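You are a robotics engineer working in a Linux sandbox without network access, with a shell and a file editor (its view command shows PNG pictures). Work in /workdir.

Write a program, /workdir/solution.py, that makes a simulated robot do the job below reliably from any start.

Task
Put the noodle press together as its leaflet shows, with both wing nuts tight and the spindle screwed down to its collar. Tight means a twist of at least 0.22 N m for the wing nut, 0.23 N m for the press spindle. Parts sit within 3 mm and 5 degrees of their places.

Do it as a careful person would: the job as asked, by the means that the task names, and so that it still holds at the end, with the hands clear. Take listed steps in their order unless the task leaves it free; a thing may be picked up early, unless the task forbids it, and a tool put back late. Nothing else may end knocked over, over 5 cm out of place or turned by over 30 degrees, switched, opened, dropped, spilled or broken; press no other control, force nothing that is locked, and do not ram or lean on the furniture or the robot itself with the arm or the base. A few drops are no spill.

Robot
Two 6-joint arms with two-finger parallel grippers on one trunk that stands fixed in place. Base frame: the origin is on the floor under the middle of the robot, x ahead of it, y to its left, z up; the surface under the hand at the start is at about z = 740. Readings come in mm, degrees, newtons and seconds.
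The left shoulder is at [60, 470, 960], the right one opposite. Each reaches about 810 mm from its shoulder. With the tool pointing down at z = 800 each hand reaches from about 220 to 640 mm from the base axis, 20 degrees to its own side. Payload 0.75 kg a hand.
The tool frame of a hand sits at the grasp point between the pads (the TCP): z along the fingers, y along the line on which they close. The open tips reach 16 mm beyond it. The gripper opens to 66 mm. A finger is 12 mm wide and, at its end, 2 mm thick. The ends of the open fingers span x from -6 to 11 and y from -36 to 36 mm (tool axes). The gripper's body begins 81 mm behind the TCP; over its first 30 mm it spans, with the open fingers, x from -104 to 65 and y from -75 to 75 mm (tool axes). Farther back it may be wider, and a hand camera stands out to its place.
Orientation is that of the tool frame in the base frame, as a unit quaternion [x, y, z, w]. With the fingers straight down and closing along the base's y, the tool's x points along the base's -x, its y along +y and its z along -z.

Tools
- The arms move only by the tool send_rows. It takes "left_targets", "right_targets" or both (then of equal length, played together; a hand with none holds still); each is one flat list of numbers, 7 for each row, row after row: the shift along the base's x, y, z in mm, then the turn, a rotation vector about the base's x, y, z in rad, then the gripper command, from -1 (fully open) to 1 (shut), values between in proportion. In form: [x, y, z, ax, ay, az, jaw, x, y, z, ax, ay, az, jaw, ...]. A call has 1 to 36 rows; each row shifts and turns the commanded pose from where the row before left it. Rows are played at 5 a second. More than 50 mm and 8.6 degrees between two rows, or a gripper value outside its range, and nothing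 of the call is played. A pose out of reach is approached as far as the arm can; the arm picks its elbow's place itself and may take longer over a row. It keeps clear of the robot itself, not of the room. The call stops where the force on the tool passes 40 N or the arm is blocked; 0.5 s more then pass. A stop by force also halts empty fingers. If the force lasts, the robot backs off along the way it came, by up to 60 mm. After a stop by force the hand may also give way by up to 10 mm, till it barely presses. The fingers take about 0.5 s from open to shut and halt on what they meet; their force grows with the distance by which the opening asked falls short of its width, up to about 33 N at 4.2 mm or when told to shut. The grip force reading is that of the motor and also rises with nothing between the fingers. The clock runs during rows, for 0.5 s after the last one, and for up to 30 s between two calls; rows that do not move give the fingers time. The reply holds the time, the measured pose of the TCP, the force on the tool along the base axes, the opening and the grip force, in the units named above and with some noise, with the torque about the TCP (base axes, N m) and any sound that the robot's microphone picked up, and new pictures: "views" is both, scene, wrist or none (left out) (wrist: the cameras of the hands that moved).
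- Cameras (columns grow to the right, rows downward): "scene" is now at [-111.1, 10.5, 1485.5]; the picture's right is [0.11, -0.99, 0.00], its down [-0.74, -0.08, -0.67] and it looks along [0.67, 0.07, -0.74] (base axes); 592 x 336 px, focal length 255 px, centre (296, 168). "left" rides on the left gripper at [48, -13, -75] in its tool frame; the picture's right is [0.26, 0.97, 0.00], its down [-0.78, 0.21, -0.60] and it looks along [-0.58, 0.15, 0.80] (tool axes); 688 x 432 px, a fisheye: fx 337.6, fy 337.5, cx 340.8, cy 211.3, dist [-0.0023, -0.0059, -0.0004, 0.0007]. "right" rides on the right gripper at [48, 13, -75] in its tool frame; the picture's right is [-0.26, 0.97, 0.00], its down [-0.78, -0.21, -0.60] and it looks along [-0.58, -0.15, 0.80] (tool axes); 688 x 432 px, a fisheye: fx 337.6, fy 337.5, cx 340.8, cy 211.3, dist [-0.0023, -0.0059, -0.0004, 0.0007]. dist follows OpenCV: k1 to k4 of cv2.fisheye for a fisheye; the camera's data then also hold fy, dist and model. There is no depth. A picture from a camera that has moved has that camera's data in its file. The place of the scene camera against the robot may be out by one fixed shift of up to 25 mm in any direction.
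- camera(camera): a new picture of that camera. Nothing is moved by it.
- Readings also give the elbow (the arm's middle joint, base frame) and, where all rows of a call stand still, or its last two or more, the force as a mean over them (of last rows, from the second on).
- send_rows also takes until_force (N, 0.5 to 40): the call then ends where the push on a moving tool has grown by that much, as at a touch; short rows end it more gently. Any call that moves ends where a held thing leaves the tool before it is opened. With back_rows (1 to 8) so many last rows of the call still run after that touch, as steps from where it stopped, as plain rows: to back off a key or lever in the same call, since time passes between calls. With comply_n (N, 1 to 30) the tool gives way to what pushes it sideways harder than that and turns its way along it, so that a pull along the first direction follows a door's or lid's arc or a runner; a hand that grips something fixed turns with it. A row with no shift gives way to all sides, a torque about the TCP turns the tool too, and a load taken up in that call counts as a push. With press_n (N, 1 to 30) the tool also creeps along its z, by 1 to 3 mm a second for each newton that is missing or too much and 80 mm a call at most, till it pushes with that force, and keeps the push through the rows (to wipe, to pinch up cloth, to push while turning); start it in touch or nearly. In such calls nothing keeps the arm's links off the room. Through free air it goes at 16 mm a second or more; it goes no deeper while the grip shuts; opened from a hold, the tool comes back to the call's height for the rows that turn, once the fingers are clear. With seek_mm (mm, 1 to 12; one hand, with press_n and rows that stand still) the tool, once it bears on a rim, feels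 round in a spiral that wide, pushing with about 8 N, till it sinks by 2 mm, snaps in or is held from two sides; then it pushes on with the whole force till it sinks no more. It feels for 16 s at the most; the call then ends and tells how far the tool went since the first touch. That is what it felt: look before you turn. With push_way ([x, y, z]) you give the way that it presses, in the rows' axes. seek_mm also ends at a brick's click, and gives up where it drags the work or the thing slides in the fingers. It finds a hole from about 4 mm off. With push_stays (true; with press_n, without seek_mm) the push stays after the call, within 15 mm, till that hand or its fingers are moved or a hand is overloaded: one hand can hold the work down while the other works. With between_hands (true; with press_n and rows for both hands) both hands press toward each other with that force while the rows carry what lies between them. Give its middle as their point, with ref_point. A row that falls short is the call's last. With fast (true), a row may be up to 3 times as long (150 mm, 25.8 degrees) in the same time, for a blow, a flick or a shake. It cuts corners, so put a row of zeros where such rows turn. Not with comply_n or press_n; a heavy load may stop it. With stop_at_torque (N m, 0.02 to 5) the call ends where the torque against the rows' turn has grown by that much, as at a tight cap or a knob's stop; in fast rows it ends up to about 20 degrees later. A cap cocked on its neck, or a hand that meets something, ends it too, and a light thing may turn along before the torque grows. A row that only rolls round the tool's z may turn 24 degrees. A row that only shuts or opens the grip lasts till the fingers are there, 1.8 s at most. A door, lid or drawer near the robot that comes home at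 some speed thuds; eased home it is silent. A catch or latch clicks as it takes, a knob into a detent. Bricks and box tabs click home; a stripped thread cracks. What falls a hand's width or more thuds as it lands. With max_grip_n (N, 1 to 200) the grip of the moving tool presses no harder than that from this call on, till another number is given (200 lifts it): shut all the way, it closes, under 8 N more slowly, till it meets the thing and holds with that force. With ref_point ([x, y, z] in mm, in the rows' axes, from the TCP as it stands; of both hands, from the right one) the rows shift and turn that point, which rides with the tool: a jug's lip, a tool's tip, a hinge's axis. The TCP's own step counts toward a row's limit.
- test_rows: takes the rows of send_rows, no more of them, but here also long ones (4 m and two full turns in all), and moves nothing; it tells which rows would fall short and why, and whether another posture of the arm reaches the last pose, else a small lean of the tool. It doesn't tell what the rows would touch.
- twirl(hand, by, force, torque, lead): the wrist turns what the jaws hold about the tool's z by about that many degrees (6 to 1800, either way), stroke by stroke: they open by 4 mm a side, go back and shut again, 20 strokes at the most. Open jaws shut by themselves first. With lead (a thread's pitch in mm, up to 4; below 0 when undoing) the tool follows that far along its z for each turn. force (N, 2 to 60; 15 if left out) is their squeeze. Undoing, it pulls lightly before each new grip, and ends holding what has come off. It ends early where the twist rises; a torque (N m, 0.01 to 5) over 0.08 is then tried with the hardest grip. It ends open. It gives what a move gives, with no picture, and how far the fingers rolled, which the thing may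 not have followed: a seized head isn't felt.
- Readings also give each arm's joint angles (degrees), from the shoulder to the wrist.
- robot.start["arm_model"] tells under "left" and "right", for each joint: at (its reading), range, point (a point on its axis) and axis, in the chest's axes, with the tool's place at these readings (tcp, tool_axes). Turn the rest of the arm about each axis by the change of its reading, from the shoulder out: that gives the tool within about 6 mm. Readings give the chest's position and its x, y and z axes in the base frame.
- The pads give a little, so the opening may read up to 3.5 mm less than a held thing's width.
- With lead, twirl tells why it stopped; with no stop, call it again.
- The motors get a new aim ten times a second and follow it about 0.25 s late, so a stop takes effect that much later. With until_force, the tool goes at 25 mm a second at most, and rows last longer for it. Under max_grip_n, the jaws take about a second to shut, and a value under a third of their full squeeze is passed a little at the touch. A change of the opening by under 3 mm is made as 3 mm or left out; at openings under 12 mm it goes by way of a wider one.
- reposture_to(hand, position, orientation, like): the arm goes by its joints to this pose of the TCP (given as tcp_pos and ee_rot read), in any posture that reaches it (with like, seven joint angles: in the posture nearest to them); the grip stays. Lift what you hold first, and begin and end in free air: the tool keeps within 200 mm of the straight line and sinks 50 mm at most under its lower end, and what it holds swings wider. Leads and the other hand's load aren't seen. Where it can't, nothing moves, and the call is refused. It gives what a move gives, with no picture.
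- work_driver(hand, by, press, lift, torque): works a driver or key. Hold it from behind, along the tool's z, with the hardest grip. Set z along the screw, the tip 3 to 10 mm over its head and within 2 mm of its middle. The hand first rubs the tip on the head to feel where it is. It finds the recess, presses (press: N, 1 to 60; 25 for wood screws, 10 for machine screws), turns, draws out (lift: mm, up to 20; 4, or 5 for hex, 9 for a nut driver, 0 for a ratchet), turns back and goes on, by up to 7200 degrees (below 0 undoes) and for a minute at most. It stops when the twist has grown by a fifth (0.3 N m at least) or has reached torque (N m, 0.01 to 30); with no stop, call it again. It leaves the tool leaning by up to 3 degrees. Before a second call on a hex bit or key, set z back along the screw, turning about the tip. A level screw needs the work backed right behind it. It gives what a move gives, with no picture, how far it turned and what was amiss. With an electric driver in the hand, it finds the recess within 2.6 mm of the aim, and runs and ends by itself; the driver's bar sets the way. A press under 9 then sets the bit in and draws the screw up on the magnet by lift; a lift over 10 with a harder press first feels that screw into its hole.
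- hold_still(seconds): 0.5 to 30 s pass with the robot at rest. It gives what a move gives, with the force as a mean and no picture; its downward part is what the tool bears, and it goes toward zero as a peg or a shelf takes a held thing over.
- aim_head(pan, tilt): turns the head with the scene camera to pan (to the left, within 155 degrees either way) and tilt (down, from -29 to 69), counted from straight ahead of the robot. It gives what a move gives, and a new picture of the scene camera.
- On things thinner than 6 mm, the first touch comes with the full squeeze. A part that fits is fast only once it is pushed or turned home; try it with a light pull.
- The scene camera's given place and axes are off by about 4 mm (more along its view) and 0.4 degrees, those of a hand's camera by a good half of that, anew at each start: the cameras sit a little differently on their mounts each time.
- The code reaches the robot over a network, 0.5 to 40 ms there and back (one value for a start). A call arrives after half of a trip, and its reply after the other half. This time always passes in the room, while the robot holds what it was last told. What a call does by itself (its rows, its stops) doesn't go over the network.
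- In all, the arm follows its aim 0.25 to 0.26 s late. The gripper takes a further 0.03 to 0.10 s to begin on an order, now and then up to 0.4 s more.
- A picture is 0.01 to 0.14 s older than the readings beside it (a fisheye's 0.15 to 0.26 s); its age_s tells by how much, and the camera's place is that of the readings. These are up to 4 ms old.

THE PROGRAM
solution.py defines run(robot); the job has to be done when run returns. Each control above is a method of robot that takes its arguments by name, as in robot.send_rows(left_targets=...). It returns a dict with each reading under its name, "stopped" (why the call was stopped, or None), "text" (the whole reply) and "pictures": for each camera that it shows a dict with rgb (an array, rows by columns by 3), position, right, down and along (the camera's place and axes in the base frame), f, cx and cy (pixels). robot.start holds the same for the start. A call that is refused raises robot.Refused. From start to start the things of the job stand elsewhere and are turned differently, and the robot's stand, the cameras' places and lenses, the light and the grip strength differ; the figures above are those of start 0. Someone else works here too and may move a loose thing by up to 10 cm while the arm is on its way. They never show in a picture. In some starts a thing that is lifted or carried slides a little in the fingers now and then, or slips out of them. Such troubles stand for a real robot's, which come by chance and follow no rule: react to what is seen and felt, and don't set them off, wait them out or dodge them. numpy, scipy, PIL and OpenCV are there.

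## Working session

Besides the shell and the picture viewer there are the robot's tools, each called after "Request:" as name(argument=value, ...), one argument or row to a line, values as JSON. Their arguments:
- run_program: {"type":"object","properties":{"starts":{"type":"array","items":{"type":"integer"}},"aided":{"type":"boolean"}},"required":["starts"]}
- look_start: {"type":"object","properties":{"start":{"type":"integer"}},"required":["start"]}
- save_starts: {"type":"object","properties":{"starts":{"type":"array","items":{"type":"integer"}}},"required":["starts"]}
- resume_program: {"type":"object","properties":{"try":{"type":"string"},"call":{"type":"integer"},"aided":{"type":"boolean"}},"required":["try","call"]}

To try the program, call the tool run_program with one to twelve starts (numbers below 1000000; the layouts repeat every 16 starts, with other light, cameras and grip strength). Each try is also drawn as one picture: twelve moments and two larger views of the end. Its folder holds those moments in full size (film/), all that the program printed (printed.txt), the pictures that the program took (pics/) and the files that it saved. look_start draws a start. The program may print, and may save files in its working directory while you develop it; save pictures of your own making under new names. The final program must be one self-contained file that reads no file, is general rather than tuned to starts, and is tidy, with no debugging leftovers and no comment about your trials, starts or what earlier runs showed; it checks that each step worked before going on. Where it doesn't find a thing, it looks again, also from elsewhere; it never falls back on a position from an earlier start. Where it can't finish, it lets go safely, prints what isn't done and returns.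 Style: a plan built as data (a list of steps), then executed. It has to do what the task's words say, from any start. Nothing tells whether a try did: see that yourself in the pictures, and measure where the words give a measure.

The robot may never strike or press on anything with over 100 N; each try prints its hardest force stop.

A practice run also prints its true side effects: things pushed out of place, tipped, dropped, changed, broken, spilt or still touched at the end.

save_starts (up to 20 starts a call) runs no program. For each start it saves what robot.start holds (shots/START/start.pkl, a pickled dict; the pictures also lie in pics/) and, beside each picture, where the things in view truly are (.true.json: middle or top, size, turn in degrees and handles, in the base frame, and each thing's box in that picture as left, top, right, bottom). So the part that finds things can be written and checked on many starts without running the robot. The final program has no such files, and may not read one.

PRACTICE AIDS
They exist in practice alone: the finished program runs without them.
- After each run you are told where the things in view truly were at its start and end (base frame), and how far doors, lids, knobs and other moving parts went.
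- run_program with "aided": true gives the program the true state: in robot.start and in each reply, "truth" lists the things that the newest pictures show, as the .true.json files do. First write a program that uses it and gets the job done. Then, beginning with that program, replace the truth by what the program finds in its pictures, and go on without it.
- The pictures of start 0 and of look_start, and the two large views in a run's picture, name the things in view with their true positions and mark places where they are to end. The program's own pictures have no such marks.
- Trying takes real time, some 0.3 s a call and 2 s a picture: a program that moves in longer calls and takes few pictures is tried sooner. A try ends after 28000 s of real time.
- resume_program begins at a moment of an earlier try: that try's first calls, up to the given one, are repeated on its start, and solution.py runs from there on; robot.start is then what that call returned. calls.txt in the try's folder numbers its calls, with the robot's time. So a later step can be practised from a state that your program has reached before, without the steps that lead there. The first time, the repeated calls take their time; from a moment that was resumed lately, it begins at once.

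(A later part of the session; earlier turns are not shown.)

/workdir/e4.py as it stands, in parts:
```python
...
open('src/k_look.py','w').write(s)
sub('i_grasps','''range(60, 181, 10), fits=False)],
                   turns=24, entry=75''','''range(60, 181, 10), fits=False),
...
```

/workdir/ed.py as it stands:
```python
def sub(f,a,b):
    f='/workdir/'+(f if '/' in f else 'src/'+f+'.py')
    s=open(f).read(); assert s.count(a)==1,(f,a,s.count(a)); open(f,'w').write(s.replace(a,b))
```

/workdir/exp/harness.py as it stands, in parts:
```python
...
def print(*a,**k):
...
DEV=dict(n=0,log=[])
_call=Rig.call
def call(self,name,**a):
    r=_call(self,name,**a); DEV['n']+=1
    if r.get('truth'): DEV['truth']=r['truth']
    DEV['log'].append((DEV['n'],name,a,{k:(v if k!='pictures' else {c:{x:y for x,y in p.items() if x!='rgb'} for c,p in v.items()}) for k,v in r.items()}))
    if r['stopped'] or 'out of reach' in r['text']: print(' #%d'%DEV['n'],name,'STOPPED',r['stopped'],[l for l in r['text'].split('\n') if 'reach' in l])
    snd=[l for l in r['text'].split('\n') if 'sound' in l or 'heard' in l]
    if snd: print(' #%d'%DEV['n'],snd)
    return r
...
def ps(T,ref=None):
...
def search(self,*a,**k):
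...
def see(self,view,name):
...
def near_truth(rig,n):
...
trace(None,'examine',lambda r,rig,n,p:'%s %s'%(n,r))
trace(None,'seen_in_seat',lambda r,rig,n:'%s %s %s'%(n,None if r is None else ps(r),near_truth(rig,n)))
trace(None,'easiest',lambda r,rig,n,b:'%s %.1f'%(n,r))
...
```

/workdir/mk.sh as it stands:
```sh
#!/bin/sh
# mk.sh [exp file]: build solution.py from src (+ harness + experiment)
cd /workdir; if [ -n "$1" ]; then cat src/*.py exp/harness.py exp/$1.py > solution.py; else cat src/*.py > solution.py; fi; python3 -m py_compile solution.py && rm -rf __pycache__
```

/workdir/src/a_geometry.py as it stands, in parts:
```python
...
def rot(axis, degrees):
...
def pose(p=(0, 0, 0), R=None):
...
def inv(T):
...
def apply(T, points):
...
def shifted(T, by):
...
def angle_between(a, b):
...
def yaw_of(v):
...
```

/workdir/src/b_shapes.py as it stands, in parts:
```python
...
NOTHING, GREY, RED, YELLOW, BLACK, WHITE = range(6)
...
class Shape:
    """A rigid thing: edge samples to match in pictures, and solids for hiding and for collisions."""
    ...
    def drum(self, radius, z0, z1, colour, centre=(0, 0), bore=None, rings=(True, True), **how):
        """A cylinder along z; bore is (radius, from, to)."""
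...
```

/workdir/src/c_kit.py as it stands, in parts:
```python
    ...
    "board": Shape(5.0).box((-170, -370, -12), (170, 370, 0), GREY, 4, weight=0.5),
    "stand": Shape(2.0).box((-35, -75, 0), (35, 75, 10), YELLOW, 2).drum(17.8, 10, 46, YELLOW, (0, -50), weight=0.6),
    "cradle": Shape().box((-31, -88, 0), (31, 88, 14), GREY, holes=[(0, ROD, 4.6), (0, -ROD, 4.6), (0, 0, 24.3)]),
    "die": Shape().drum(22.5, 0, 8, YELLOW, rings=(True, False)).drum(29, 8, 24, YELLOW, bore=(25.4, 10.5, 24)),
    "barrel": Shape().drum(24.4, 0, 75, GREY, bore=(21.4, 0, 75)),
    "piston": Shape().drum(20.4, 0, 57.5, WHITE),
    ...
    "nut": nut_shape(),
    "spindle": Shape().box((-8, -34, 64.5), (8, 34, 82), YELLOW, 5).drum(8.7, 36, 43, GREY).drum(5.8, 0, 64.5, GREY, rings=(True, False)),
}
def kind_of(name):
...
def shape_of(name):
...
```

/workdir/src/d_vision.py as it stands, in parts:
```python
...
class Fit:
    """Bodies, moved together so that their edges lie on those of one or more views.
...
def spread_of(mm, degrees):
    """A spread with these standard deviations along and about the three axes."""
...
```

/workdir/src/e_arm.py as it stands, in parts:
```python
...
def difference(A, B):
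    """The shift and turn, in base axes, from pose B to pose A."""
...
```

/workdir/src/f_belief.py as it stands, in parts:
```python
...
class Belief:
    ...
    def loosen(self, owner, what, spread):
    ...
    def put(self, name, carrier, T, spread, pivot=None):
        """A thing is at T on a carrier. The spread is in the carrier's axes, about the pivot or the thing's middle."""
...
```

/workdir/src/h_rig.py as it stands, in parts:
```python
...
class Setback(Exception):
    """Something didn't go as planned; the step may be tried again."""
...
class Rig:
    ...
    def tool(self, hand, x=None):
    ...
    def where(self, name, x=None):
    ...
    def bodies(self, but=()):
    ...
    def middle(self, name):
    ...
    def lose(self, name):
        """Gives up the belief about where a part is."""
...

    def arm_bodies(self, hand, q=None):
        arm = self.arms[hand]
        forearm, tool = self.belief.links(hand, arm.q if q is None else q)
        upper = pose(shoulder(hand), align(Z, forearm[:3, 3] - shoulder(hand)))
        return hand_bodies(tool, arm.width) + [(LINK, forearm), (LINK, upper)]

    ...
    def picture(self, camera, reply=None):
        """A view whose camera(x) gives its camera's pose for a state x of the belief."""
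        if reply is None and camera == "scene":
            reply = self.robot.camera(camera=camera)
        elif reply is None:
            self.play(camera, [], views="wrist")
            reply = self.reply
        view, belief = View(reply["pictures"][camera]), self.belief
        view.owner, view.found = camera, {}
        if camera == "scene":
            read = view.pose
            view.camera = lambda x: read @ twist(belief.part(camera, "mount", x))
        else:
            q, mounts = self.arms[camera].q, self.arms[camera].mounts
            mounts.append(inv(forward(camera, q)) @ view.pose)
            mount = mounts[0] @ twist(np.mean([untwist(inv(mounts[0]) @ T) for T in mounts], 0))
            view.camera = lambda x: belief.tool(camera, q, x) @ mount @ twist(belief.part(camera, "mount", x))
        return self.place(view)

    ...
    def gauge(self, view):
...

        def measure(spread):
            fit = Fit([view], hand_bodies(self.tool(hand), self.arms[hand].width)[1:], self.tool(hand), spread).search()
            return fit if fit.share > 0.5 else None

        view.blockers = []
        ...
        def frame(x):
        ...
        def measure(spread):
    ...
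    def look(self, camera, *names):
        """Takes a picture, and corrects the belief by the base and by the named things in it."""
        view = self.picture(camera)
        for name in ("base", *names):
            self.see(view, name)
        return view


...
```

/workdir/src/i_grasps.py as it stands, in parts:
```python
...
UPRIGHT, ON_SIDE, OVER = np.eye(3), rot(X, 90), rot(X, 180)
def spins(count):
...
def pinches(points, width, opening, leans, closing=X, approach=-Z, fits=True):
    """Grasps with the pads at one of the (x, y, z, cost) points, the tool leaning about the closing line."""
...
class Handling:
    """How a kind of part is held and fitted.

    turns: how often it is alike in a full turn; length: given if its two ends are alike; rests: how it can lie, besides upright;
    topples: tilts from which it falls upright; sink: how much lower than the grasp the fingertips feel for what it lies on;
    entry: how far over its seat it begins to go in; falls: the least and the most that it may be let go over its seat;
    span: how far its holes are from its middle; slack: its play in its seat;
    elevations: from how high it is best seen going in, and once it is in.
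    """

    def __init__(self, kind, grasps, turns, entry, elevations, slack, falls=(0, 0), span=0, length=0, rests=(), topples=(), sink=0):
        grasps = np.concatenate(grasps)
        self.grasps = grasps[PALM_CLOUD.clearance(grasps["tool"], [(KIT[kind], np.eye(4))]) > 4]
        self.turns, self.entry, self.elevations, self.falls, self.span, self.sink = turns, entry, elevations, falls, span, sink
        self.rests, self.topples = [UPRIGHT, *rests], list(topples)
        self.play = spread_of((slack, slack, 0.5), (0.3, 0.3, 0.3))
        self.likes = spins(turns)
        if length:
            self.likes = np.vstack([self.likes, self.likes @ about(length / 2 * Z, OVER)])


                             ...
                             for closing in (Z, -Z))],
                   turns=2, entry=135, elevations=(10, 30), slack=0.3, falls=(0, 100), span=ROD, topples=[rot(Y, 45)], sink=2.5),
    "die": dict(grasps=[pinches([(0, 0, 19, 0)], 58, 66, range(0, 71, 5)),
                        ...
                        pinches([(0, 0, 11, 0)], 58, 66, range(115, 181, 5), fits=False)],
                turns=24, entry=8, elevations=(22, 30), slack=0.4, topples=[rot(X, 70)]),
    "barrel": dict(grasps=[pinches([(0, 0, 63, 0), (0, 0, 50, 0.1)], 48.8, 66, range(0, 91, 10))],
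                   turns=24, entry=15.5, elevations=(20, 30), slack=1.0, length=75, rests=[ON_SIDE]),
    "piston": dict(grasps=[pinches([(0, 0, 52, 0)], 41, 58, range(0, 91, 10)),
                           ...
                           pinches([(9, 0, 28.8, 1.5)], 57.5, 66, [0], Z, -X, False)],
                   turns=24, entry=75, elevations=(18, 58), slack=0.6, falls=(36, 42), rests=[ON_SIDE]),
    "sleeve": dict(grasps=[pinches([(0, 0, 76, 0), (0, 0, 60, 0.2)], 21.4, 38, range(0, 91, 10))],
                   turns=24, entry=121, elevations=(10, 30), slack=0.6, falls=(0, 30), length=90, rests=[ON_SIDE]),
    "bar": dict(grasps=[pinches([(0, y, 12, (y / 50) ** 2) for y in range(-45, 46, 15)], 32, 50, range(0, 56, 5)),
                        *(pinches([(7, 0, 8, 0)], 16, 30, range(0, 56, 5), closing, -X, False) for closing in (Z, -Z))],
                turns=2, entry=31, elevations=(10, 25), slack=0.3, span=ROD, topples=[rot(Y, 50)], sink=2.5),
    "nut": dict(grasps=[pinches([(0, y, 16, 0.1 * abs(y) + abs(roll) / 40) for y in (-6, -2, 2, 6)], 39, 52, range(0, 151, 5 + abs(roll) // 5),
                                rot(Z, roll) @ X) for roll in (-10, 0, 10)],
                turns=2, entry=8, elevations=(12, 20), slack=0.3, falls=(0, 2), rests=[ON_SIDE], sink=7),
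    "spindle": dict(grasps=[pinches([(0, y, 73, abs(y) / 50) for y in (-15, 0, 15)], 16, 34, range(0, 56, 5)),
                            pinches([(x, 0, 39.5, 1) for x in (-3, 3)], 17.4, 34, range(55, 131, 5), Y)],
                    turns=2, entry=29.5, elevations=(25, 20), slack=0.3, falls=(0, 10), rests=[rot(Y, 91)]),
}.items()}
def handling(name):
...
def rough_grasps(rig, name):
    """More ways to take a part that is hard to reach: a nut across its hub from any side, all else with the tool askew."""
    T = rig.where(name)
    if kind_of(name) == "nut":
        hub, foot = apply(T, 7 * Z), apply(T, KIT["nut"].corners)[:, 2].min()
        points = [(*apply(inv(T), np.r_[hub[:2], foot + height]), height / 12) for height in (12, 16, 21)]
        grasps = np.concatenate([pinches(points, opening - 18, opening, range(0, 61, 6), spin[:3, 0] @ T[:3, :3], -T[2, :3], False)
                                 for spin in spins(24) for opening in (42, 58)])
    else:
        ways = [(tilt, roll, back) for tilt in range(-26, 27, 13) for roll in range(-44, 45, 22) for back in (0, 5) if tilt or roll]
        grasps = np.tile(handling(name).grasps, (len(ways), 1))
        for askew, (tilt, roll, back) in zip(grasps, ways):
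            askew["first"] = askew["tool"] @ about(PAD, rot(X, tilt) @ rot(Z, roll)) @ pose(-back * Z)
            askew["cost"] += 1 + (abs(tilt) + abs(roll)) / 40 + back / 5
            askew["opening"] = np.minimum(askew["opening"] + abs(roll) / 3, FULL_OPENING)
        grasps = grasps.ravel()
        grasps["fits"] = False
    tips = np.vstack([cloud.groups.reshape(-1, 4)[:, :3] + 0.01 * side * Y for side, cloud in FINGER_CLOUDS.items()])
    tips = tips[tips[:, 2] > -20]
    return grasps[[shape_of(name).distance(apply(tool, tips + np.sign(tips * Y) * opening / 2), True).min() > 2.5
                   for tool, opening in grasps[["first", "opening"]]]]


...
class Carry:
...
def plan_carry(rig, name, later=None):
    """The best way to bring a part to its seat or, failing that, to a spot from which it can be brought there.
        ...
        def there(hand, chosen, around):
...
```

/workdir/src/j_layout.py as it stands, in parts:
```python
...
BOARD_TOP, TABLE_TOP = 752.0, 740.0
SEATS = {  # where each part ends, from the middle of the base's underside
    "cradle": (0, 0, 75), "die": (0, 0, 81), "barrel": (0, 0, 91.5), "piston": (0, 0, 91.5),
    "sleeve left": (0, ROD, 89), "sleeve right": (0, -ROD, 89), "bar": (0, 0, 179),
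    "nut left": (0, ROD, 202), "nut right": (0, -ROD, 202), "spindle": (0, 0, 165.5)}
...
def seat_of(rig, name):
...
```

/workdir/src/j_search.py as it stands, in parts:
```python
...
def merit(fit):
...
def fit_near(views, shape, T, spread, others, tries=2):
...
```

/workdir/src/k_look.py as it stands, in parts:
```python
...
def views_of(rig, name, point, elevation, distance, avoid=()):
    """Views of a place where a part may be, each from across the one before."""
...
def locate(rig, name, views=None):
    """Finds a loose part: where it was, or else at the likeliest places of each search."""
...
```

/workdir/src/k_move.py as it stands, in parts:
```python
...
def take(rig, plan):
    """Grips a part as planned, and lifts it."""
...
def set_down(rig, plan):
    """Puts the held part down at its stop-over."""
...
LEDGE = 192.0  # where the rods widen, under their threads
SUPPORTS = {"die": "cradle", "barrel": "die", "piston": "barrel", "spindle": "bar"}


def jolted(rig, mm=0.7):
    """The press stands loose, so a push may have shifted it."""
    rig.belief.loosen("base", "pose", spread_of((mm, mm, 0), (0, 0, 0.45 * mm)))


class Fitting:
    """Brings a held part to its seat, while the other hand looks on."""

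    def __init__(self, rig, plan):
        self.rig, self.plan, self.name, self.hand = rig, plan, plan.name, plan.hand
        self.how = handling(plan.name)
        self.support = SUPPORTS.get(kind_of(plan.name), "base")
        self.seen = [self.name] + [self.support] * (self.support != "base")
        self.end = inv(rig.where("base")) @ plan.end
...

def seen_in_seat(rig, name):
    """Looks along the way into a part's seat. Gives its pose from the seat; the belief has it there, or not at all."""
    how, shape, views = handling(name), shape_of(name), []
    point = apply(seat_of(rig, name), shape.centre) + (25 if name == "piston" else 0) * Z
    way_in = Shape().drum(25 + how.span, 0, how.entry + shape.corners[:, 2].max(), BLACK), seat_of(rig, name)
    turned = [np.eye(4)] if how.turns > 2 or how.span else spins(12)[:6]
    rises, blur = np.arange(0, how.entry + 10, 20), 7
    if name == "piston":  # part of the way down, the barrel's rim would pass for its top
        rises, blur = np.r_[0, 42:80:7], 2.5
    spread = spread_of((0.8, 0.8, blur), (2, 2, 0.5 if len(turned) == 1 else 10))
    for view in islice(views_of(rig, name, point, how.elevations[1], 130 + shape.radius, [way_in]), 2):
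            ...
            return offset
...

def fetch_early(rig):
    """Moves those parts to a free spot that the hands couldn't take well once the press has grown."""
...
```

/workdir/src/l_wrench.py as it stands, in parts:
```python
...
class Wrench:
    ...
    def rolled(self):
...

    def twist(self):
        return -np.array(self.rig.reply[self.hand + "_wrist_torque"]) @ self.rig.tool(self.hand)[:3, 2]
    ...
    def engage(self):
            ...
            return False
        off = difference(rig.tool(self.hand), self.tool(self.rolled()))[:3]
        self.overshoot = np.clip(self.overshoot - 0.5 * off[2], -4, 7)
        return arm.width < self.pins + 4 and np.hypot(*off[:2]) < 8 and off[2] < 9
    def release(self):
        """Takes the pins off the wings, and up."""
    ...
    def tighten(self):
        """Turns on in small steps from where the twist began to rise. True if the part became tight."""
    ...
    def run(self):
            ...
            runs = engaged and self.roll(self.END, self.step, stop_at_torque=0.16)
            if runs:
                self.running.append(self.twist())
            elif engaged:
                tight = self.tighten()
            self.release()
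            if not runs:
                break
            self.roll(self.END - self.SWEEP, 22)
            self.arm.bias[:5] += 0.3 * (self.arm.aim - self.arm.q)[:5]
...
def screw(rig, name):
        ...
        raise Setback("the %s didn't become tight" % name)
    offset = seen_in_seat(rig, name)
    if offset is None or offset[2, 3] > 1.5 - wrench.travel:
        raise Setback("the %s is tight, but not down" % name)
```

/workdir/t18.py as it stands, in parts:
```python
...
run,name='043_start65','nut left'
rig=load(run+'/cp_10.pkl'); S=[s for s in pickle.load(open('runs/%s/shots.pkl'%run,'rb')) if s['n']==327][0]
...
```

```bash
cd /workdir && cat > e5.py <<'E'
from ed import sub
sub('i_grasps','for y in (-6, -2, 2, 6)], 39, 52, range(0, 151, 5 + abs(roll) // 5),\n                                rot(Z, roll) @ X) for roll in (-10, 0, 10)],',
 'for y in (-8.5, -6, -2, 2, 6, 8.5)], 39, 52,\n                                range(0, 151, 5 + abs(roll) // 5), rot(Z, roll) @ X) for roll in (-10, 0, 10)],')
sub('i_grasps','''for spin in spins(24) for opening in (42, 58)])
''','''for spin in spins(24) for opening in (42, 58)])
        grasps["cost"] += 5 * np.abs(grasps["tool"][:, 0, 1])  # on a wing's edge it would slide out
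''')
sub('i_grasps','pinches([(x, 0, 39.5, 1) for x in (-3, 3)], 17.4, 34,','pinches([(x, 0, 39.5, 1) for x in (-3, 3)], 20.6, 36,')
sub('c_kit','.drum(8.7, 36, 43, GREY).drum(5.8, 0, 64.5,','.drum(10.3, 36.8, 43, GREY).drum(5.4, 0, 64.5,')
sub('c_kit','.drum(17.8, 10, 46, YELLOW, (0, -50), weight=0.6)','.drum(17.8, 10, 46, YELLOW, (0, -50), (7, 10, 46), weight=0.6)')
sub('c_kit','bore=(21.4, 0, 75)','bore=(21.8, 0, 75)')
# seat check
sub('i_grasps','''    elevations: from how high it is best seen going in, and once it is in.
''','''    elevations: from how high it is best seen going in, and once it is in; shows: the least share of its edges that then show.
''')
sub('i_grasps','''    def __init__(self, kind, grasps, turns, entry, elevations, slack, falls=(0, 0), span=0, length=0, rests=(), topples=(), sink=0):''',
'''    def __init__(self, kind, grasps, turns, entry, elevations, shows, slack, falls=(0, 0), span=0, length=0, rests=(), topples=(), sink=0):''')
sub('i_grasps','''        self.rests, self.topples = [UPRIGHT, *rests], list(topples)''','''        self.shows, self.rests, self.topples = shows, [UPRIGHT, *rests], list(topples)''')
for a,v in (('entry=135, elevations=(10, 30),',.4),('entry=8, elevations=(22, 30),',.3),('entry=15.5, elevations=(20, 30),',.38),('elevations=(18, 58),',.33),('entry=121, elevations=(10, 30),',.45),('elevations=(10, 25),',.38),('elevations=(12, 20),',.32),('elevations=(25, 20),',.32)):
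    sub('i_grasps',a,a+' shows=%g,'%v)
s=open('src/k_move.py').read()
a=s.index('def seen_in_seat'); b=s.index('def fetch_early')
s=s[:a]+'''def accept_if_seated(rig, name, T):
    """True if a part that was seen at T sits in its seat; the belief then has it on the press."""
    how, offset = handling(name), inv(seat_of(rig, name)) @ T
    beside = np.hypot(*offset[:2, 3]) + how.span * abs(offset[0, 1])
    if beside > 6 or not -13 < offset[2, 3] < 4.5 or angle_between(offset[:3, 2], Z) > 6:
        return False
    level = pose(offset[:3, 3] * [0, 0, kind_of(name) in THREADED], rot(Z, yaw_of(offset[:3, 0])))
    rig.belief.put(name, "base", pose(SEATS[name]) @ level, how.play)
    return True


def seen_in_seat(rig, name):
    """Looks along the way into a part's seat. True if it is all the way in. The belief has it where it was seen, or not at all."""
    how, shape, views = handling(name), shape_of(name), []
    point = apply(seat_of(rig, name), shape.centre)
    way_in = Shape().drum(25 + how.span, 0, how.entry + shape.corners[:, 2].max(), BLACK), seat_of(rig, name)
    rises, turned, spread = np.arange(0, how.entry + 10, 20), spins(1), spread_of((1.4, 1.4, 7), (2, 2, 0.5))
    if kind_of(name) in THREADED:
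        turned, spread = spins(12)[:6], spread_of((1, 1, 7), (2, 2, 10))
    if name == "piston":  # part of the way down, the barrel's rim would pass for its top
        point, rises, spread = point + 25 * Z, np.r_[0, 42:80:7], spread_of((0.8, 0.8, 2.5), (2, 2, 0.5))
    for view in islice(views_of(rig, name, point, how.elevations[1], 130 + shape.radius, [way_in]), 2):
        if name in SUPPORTS:
            rig.see(view, SUPPORTS[name])
        views.append(view)
        seat, others = seat_of(rig, name), rig.bodies([name])
        best = max((fit_near(views, shape, shifted(seat @ spin, rise * Z), spread, others) for rise in rises for spin in turned), key=merit)
        if best.share > how.shows and merit(best) > 2 and accept_if_seated(rig, name, best.pose):
            return True
    if best.share > how.shows + 0.06 and merit(best) > 10:
        rig.belief.put(name, None, best.pose, spread_of(1, 1))
    else:
        rig.lose(name)
    return False


def carry(rig, plan):
    take(rig, plan)
    if plan.fall is None:
        set_down(rig, plan)
    else:
        Fitting(rig, plan).run()


def fit(rig, name):
    """Brings a part to its seat, by way of stop-overs if need be, and sees that it sits there."""
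    for _ in range(5):
        over_seat = np.linalg.norm((rig.middle(name) - seat_of(rig, name)[:3, 3])[:2]) < 30 and rig.middle(name)[2] > BOARD_TOP + 70
        if over_seat and seen_in_seat(rig, name):
            return
        locate(rig, name)
        if accept_if_seated(rig, name, rig.where(name)):
            return
        carry(rig, plan_carry(rig, name))
    raise Setback("the %s doesn't sit" % name)


'''+s[b:]
s=s.replace('''"piston": "barrel", "spindle": "bar"}
''','''"piston": "barrel", "spindle": "bar"}
THREADED = ("nut", "spindle")
''')
a=s.index('def jolted'); b=s.index('class Fitting'); J=s[a:b]; s=s[:a]+s[b:]
open('src/k_move.py','w').write(s)
sub('l_wrench','''    offset = seen_in_seat(rig, name)
    if offset is None or offset[2, 3] > 1.5 - wrench.travel:''','''    if not seen_in_seat(rig, name) or rig.where(name)[2, 3] > seat_of(rig, name)[2, 3] - wrench.travel + 1.5:''')
import re,glob
for f in glob.glob('src/*.py'):
    t=open(f).read(); t=re.sub(r'jolted\((self\.rig|rig)(, )?',r'\1.jolted(',t); open(f,'w').write(t)
sub('h_rig','''    def arm_bodies(self''','''    def jolted(self, mm=0.7):
        """The press stands loose, so a push may have shifted it."""
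        self.belief.loosen("base", "pose", spread_of((mm, mm, 0), (0, 0, 0.45 * mm)))

    def arm_bodies(self''')
sub('h_rig','''        def measure(spread):
            fit = Fit([view], [(shape, self.where(name))], frame(None), spread, self.bodies([name])).search()
''','''        def measure(spread):
            fit = Fit([view], [(shape, self.where(name))], frame(None), spread, self.bodies([name])).search()
            view.missing[name] = fit.expected > 80 and fit.share < 0.2
''')
sub('h_rig','view.owner, view.found = camera, {}','view.owner, view.found, view.missing = camera, {}, {}')
sub('h_rig','''        for name in ("base", *names):
            self.see(view, name)
        return view
''','''        self.see(view, "base")
        if view.missing["base"]:
            self.refind_base(view)
        for name in names:
            self.see(view, name)
        return view

    def refind_base(self, view):
        """The base should show plainly in this view, and doesn't: looks for it farther and farther off."""
        for mm in (8, 20, 45):
            self.jolted(mm)
            if self.see(view, "base"):
                break
        raise Setback("the press has shifted")
''')
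sub('l_wrench','''            if runs:
                self.running.append(self.twist())
            elif engaged:
                tight = self.tighten()
            self.release()
            if not runs:
                break
''','''            centred = engaged and np.hypot(*self.off()[:2]) < 12
            if centred and runs:
                self.running.append(self.twist())
            elif centred:
                tight = self.tighten()
            self.release()
            if not (centred and runs):
                break
''')
sub('l_wrench','''        off = difference(rig.tool(self.hand), self.tool(self.rolled()))[:3]
''','''        off = self.off()
''')
sub('l_wrench','''    def twist(self):''','''    def off(self):
        """How far the pins are from where they should be."""
        return self.rig.tool(self.hand)[:3, 3] - self.tool(self.rolled())[:3, 3]

    def twist(self):''')
sub('exp/harness.py',"(n,None if r is None else ps(r),near_truth(rig,n))","(n,r and ps(rig.where(n),seat_of(rig,n)),near_truth(rig,n))")
sub('exp/harness.py',"    r=_call(self,name,**a); DEV['n']+=1\n","    if time.time()-DEV.setdefault('t0',time.time())>DEV.get('limit',4500): raise TimeoutError('real time')\n    r=_call(self,name,**a); DEV['n']+=1\n")
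E
python3 e5.py; ./mk.sh; python3 t18.py | head -9; cat wr.py | head -30; python3 wr.py 043_start66 043_start73 043_start74 043_start70 043_start65 | cut -c1-220; grep -h "      roll" runs/04[03]*/log.txt | python3 -c "
import sys,re,numpy as np
d=[np.hypot(*map(float,re.search(r'tool \[([^]]*)\]',l)[1].split()[:2])) for l in sys.stdin]; print(len(d),np.sort(d)[-12:].round(1))"
```

```text
    lay nut left at[239 -20 761] t90 dz0.2 
    plan_carry PLAN nut left l 2.1 fall0 pt[ 0 -8 16] w39 take 12/63 put 84/56 (4s)
left 498 84.00000000000001 65.0
right 264 84.00000000000001 84.00000000000001
[235. -31. 751.] 24 [np.float64(0.4), np.float64(0.6)]
[235. -19. 761.] 24 [np.float64(1.3), np.float64(1.1)]
[224. -31. 761.] 24 [np.float64(2.1), np.float64(1.9)]
[234.  49. 751.] 24 [np.float64(0.4), np.float64(inf)]
[234.  61. 761.] 24 [np.float64(1.4), np.float64(1.5)]
import sys,re
for s in sys.argv[1:]:
    out=''
    prev=None
    for l in open('runs/%s/log.txt'%s):
        l=l.strip()
        if l.startswith('=== STEP 1') and l[10] in '012': out+='\n  '+l[9:11]+':'
        m=re.search(r'roll (-?[\d.]+) tq (-?[\d.]+)',l)
        if l.startswith('approach'): out+=' A'+l.split()[1][0]+l.split()[3]
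        elif l.startswith('engage'): out+=' |' if 'True' in l else ' X'; prev=None
        elif l.startswith('roll') and m: out+=('%.0f'%(100*float(m.group(2))))+('! ' if 'False' in l else ',' if prev else ''); prev=1
        elif 'left the tool' in l: out+=' L'
        elif l.startswith('seen_in_seat nut') or l.startswith('seen_in_seat spin'):
            m=re.search(r'\[\s*(\S+)\s+(\S+)\s+(\S+)\s*\]',l); out+=' S'+(m.group(3) if m else 'None')
        elif l.startswith('enter') and '10:' in out: out+=' e'+l.split()[1][0]
    print(s,out)
043_start66 
  10: eT S-1.7 Al6 |12 |12 |11 |8 |14 |13 |10 |11 |16 |12 |8 |14 |-6! 15,29,32,36,38,42,41,40,46,49,49,55, S-9.2
  11: eT S-1. Ar14 |11 |9 |15 |9 |11 |18 |10 |14 |11 |14 |12 |11 |9 X S-9.4 Ar14 |-6! 13,36,36,38,36,43,42,47,47,48,51, S-9.4
  12:
043_start73 
  10: eT S-1.9 Al16 |6 |13 |13 |8 |10 |12 |17 |8 |14 |10 |14 |14 |-6! 25,38,42,45,44,47,51, S-9.5
  11: eT S-1.3 Ar2 |11 |9 |7 |11 |7 |10 |9 |14 |9 |11 |10 |-9! 17,38,39,44,43,50, S-8.7
  12:
043_start74 
  10: eT S-1.4 Al24 |17 |13 |15 |25 |14 |8 |11 |14 |14 |13 |-7! 29,35,34,40,32,22,19,17, S-7.5 Al24 |17 |-12! 13,17,9,6,8,20,13,15, S-8.8 Al24 |3! 8,11,8,5,9,10,13,17, S-9. Al24 |-7! 25,36,45,55, S-9.
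  11: eT S-0.6 Ar8 |11 |14 |17 |15 |13 |18 |12 |14 |10 |12 |14 |-7! 17,33,39,42,45,50,49,57, S-8.8
  12: eT S0.5 Ar20 |14 |13 |13 |20 |17 |12 |16 |13 |16 |16 |14 |18 |0! 44,46,54, S-8.8
043_start70 
  10: eT S-1.1 Al22 |12 |15 |12 |16 |17 |11 |7 |9 |11 |9 |7 |11 |8 |9 |11 |6 |9 SNone S-3.3 Al26 |14 |-7! 11,12,9,15,14,9,13,14, S-4.9 Al26 |26 |19 |-12! 17,14,17,19,20,26,17,19, L S-6.1 Al26 |13 |11 |14 |-2! 14, L1! 10,
  11: eT S-1.3 Ar10 |10 |14 |12 |11 |10 |11 |14 |12 |8 |12 |8 |10 |-3! 14,19,21,22,31,33,40,30,20,31,31,33,37,37,37,31,33,40,40,30,34,30,30,24,33,33,30,31,21,31,28,27, L5!  S-8.7 Ar10 |-6! 8,27,51, S-8.7
  12: eT S0.7 Ar22 |10 |16 |14 |6 |11 |7 |17 |16 |17 |8 |9 |11 |3! 36,44,43,43,45,52, L S-8.5
043_start65 
  10: L eT S-1.9 Al0 |12 |13 |11 |15 |14 |6 |10 |12 |9 |11 |14 |13 |-8! 11,30,39,42,45,49,48,53, S-9.1
  11: eT S-1.3 Al4 |13 |10 |12 |12 |13 |12 |10 |14 |14 |11 |13 |-6! 14,27,34,35,37,42,44,43,44,47,51, L S-9.2
  12:
669 [28.4 28.4 28.7 28.7 28.8 28.9 29.  29.  29.4 30.3 39.4 42.2]
```

```bash
cd /workdir && cat > wr2.py <<'E'
import sys,re,numpy as np,glob
for s in sys.argv[1:]:
  for f in sorted(glob.glob('runs/%s*/log.txt'%s)):
    out=''
    for l in open(f):
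        l=l.strip()
        if l.startswith('=== STEP 1') and l[10] in '012': out+='\n  '+l[9:11]+':'
        m=re.search(r'roll (-?[\d.]+) tq (-?[\d.]+) w(\d+) tool \[([^]]*)\]',l)
        if not m: continue
        v=np.array(m[4].split(),float); d=np.hypot(*v[:2])
        if l.startswith('approach'): out+=' A'+l.split()[1][0]+l.split()[3]
        elif l.startswith('engage'): out+=' |'
        elif d>6: out+='%.0f@%.0f(z%.0f,%.0f)%s '%(d,float(m[1]),v[2],100*float(m[2]),'!'*('False' in l))
    print(f[5:16],'\n'.join(x[:400] for x in out.split('\n') if '@' in x or re.search(r'A[lr](1[6-9]|2\d)',x)))
E
python3 wr2.py 039 040 043; grep -A22 "roll False" runs/043_start74/log.txt | grep -v look| head -36 | cut -c1-100
```

```text
039_start32 
039_start35 
039_start38   10: Al22 | | | | | | | | | | |7@125(z8,26)  | |
  12: Ar18 | | | | | | | | | | | | |
039_start40 
039_start44 
039_start47 
040_start32   11: Ar14 | | | |6@125(z-5,13)  | | | | | | | | |8@58(z-8,-11)! 8@59(z-7,-3) 7@60(z-7,-0) 7@61(z-7,35) 7@62(z-7,44) 8@63(z-7,43) 8@65(z-7,21) 7@67(z-7,-5) 7@68(z-6,10)  Ar14 |
040_start50 
040_start52 
040_start55   10: Al16 | |7@125(z-2,7)  |8@125(z-2,20)  | | | | Al16 | | | | | | |
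  12: Ar24 | | | | | | | | | Ar24 | Ar24 | | | Ar24 |7@125(z2,13)  | |
040_start57 
040_start61   10: Al6 | | | | | | | | | | | |9@125(z1,6)  |
  11: Al22 | | | | | | | | | | | | |23@-11(z-6,-5)! 23@-10(z-5,36) 23@-9(z-5,29) 24@-7(z-2,16) 24@-6(z-2,15) 22@-5(z3,10) 23@-3(z2,10) 23@-2(z3,13) 23@-1(z3,17)  Al22 |27@124(z6,40)  |7@125(z4,22)  |30@122(z5,-5)! 29@123(z6,40) 29@124(z6,41) 29@126(z7,38) 29@127(z7,40) 29@128(z6,41) 29@129(z6,43) 29@131(z6,34) 28@132(z6,38) 28@133(z6,43) 28@135(z6,38) 28@136(z6,38) 26@138(z6,40) 26@139(z6,35) 26@1
  12: Al16 | | | | | | | | | | | |
043_start65 
043_start66 
043_start70   10: Al22 | | | | |42@125(z1,17)  | | | | | | | | | | | | Al26 |9@125(z13,14)  |7@112(z12,-7)! 8@113(z13,11) 9@114(z13,12) 9@115(z13,9) 9@117(z12,15) 9@118(z12,14) 9@120(z12,9) 9@121(z12,13) 9@122(z12,14)  Al26 | | |8@-63(z-1,-12)! 8@-63(z-1,17) 8@-61(z-0,14) 7@-60(z-1,17) 7@-59(z-1,19) 7@-58(z-1,20) 7@-56(z-1,26) 7@-55(z-1,17) 7@-54(z-1,19)  Al26 | | |10@125(z9,14)  |8@-38(z-1,-2)! 7@-37(z-1,14)
  11: Ar10 | | | | | | | | | | | | |6@28(z-1,31) 6@30(z-1,33) 6@31(z-1,40) 6@33(z-2,40) 7@34(z-2,30) 7@35(z-1,34) 7@36(z-1,30) 7@38(z-1,30) 7@39(z-1,24) 7@40(z-1,33) 7@42(z-1,33) 7@43(z-1,30) 7@44(z-2,31) 7@46(z-2,21) 7@47(z-2,31) 8@48(z-2,28) 8@50(z-1,27) 8@52(z-1,5)!  Ar10 |
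  12: Ar22 | | | | | | | | | | | | |
043_start73   10: Al16 | | | | | | | | | | | | |
043_start74   10: Al24 |9@125(z1,17)  | | | | | | | | | |22@-21(z-4,-7)! 22@-20(z-2,29) 22@-19(z-2,35) 22@-18(z-2,34) 22@-17(z-2,40) 22@-16(z-2,32) 24@-14(z-1,22) 24@-13(z-1,19) 24@-11(z-0,17)  Al24 |13@125(z8,17)  |10@116(z8,-12)! 9@116(z8,13) 9@118(z8,17) 9@119(z9,9) 9@120(z8,6) 9@122(z8,8) 10@123(z8,20) 10@124(z8,13) 10@126(z8,15)  Al24 | Al24 |
  12: Ar20 | | | | | | | | | | | | |
043_start77 
      roll False roll -20.8 tq -0.07 w26 tool [-19.3 -11.5  -4.1] F[-2.  2. -1.]
      roll True roll -20.5 tq 0.29 w26 tool [-18.5 -11.9  -1.7] F[-13.   8.  -2.]
      roll True roll -19.4 tq 0.35 w26 tool [-18.7 -11.7  -1.8] F[-10.   4.  -0.]
      roll True roll -18.5 tq 0.34 w26 tool [-18.5 -11.5  -1.8] F[-15.   9.  -1.]
      roll True roll -17.0 tq 0.40 w26 tool [-18.2 -11.6  -1.9] F[-18.  12.  -0.]
      roll True roll -15.6 tq 0.32 w26 tool [-18.6 -11.6  -2. ] F[-22.  18.  -5.]
      roll True roll -14.0 tq 0.22 w25 tool [-18.6 -15.7  -1.4] F[-3. -4.  3.]
      roll True roll -12.8 tq 0.19 w25 tool [-17.6 -16.5  -0.7] F[-3. -6.  1.]
      roll True roll -11.2 tq 0.17 w25 tool [-17.2 -17.   -0.5] F[-2. -7.  2.]
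    seen_in_seat nut left [ 0.1 -0.1 -7.5] [-0.5 -0.  87.4] at[507  10 958] t0 err[ 0.4  0.1 -1.3] y
    settle 2.4|7 2.8|0 0.5|0
    approach left tilt 24 roll -129.9 tq 0.09 w34 tool [-9.7  9.  30.4] F[-10.  10.  -3.] 
    engage True roll -129.8 tq -0.00 w26 tool [0.1 0.4 0.3] F[-2.  3. -2.] 
      roll True roll 124.9 tq 0.17 w26 tool [-10.9  -7.5   7.9] F[-11.   8.   1.]
    engage True roll -125.0 tq -0.04 w26 tool [1.2 1.7 0.5] F[-6.  7. -3.] 
 #448 send_rows STOPPED stopped in row 35 (left hand): the torque grew by the amount asked; the comm
      roll False roll 115.6 tq -0.12 w26 tool [-7.9 -5.9  8.2] F[-0. -0. -0.]
      roll True roll 116.5 tq 0.13 w26 tool [-7.  -6.   8.4] F[-4.  1.  2.]
      roll True roll 117.7 tq 0.17 w26 tool [-7.3 -5.9  8.4] F[-11.  10.  -3.]
      roll True roll 119.0 tq 0.09 w26 tool [-6.2 -6.5  8.7] F[ 1. -5.  6.]
      roll True roll 120.4 tq 0.06 w25 tool [-6.8 -6.3  8.5] F[-10.   6.  -3.]
      roll True roll 122.0 tq 0.08 w26 tool [-7.  -6.1  8.5] F[-11.   8.  -3.]
      roll True roll 123.0 tq 0.20 w26 tool [-7.2 -6.5  8. ] F[ 4. -8.  8.]
      roll True roll 124.4 tq 0.13 w26 tool [-7.6 -6.6  7.9] F[-8.  4.  1.]
      roll True roll 125.7 tq 0.15 w26 tool [-7.9 -6.5  7.6] F[-1. -4.  4.]
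    seen_in_seat nut left [ 0.  -0.  -8.8] [-0.2  0.1 84.1] at[508  10 956] t0 err[-0.5 -0.1 -1.5] y
    settle 1.0|17 2.0|-2 1.0|-1
    approach left tilt 24 roll -125.5 tq 0.04 w34 tool [-10.1   9.6  29.2] F[-10.   9.  -4.] 
    engage True roll -125.4 tq -0.04 w26 tool [ 0.4 -0.1 -2.6] F[ 7. -7.  1.] 
 #469 send_rows STOPPED stopped in row 9 (left hand): the torque grew by the amount asked; the comma
      roll False roll -66.3 tq 0.03 w22 tool [3.1 2.5 1.2] F[ 4. -4.  0.]
      roll True roll -64.9 tq 0.08 w26 tool [ 3.1  1.6 -0.7] F[ 8. -8.  3.]
      roll True roll -63.6 tq 0.11 w26 tool [2.2 2.1 1.4] F[-5.  6. -3.]
      roll True roll -62.7 tq 0.08 w26 tool [2.3 1.8 1.9] F[ 3. -4.  1.]
      roll True roll -61.1 tq 0.05 w26 tool [2.9 1.4 0.8] F[ 2. -1.  1.]
      roll True roll -60.0 tq 0.09 w26 tool [1.9 2.3 4.8] F[-9.  9. -3.]
```

```bash
cd /workdir && ls && wc -l src/*.py && cat mk.sh
```

```text
calls.py
cl.py
close.pkl
crop.py
d1.txt
d2.txt
dev.py
devv.py
dshots.py
e1.py
e2.py
e3.py
e4.py
e5.py
ed.py
exp
fuzz.py
jl.py
lay.py
lg.py
mk.sh
mon.sh
mont.py
off.py
old
ov.py
pics
runs
s1.pkl
s2.pkl
sag.py
shots
slide.py
solution.py
src
start0
t1.py
t10.py
t11.py
t12.py
t13.py
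t14.py
t15.py
t16.py
t17.py
t18.py
t2.py
t3.py
t4.py
t5.py
t6.py
t7.py
t8.py
t9.py
tbase.py
tclose.py
tdet.py
tplan.py
tune.py
why.py
wr.py
wr2.py
    89 src/a_geometry.py
   184 src/b_shapes.py
    86 src/c_kit.py
   303 src/d_vision.py
    74 src/e_arm.py
   107 src/f_belief.py
   122 src/g_room.py
   357 src/h_rig.py
   242 src/i_grasps.py
    52 src/j_layout.py
   109 src/j_search.py
   229 src/k_look.py
   351 src/k_move.py
   146 src/l_wrench.py
    68 src/m_plan.py
  2519 total
#!/bin/sh
# mk.sh [exp file]: build solution.py from src (+ harness + experiment)
cd /workdir; if [ -n "$1" ]; then cat src/*.py exp/harness.py exp/$1.py > solution.py; else cat src/*.py > solution.py; fi; python3 -m py_compile solution.py && rm -rf __pycache__
```

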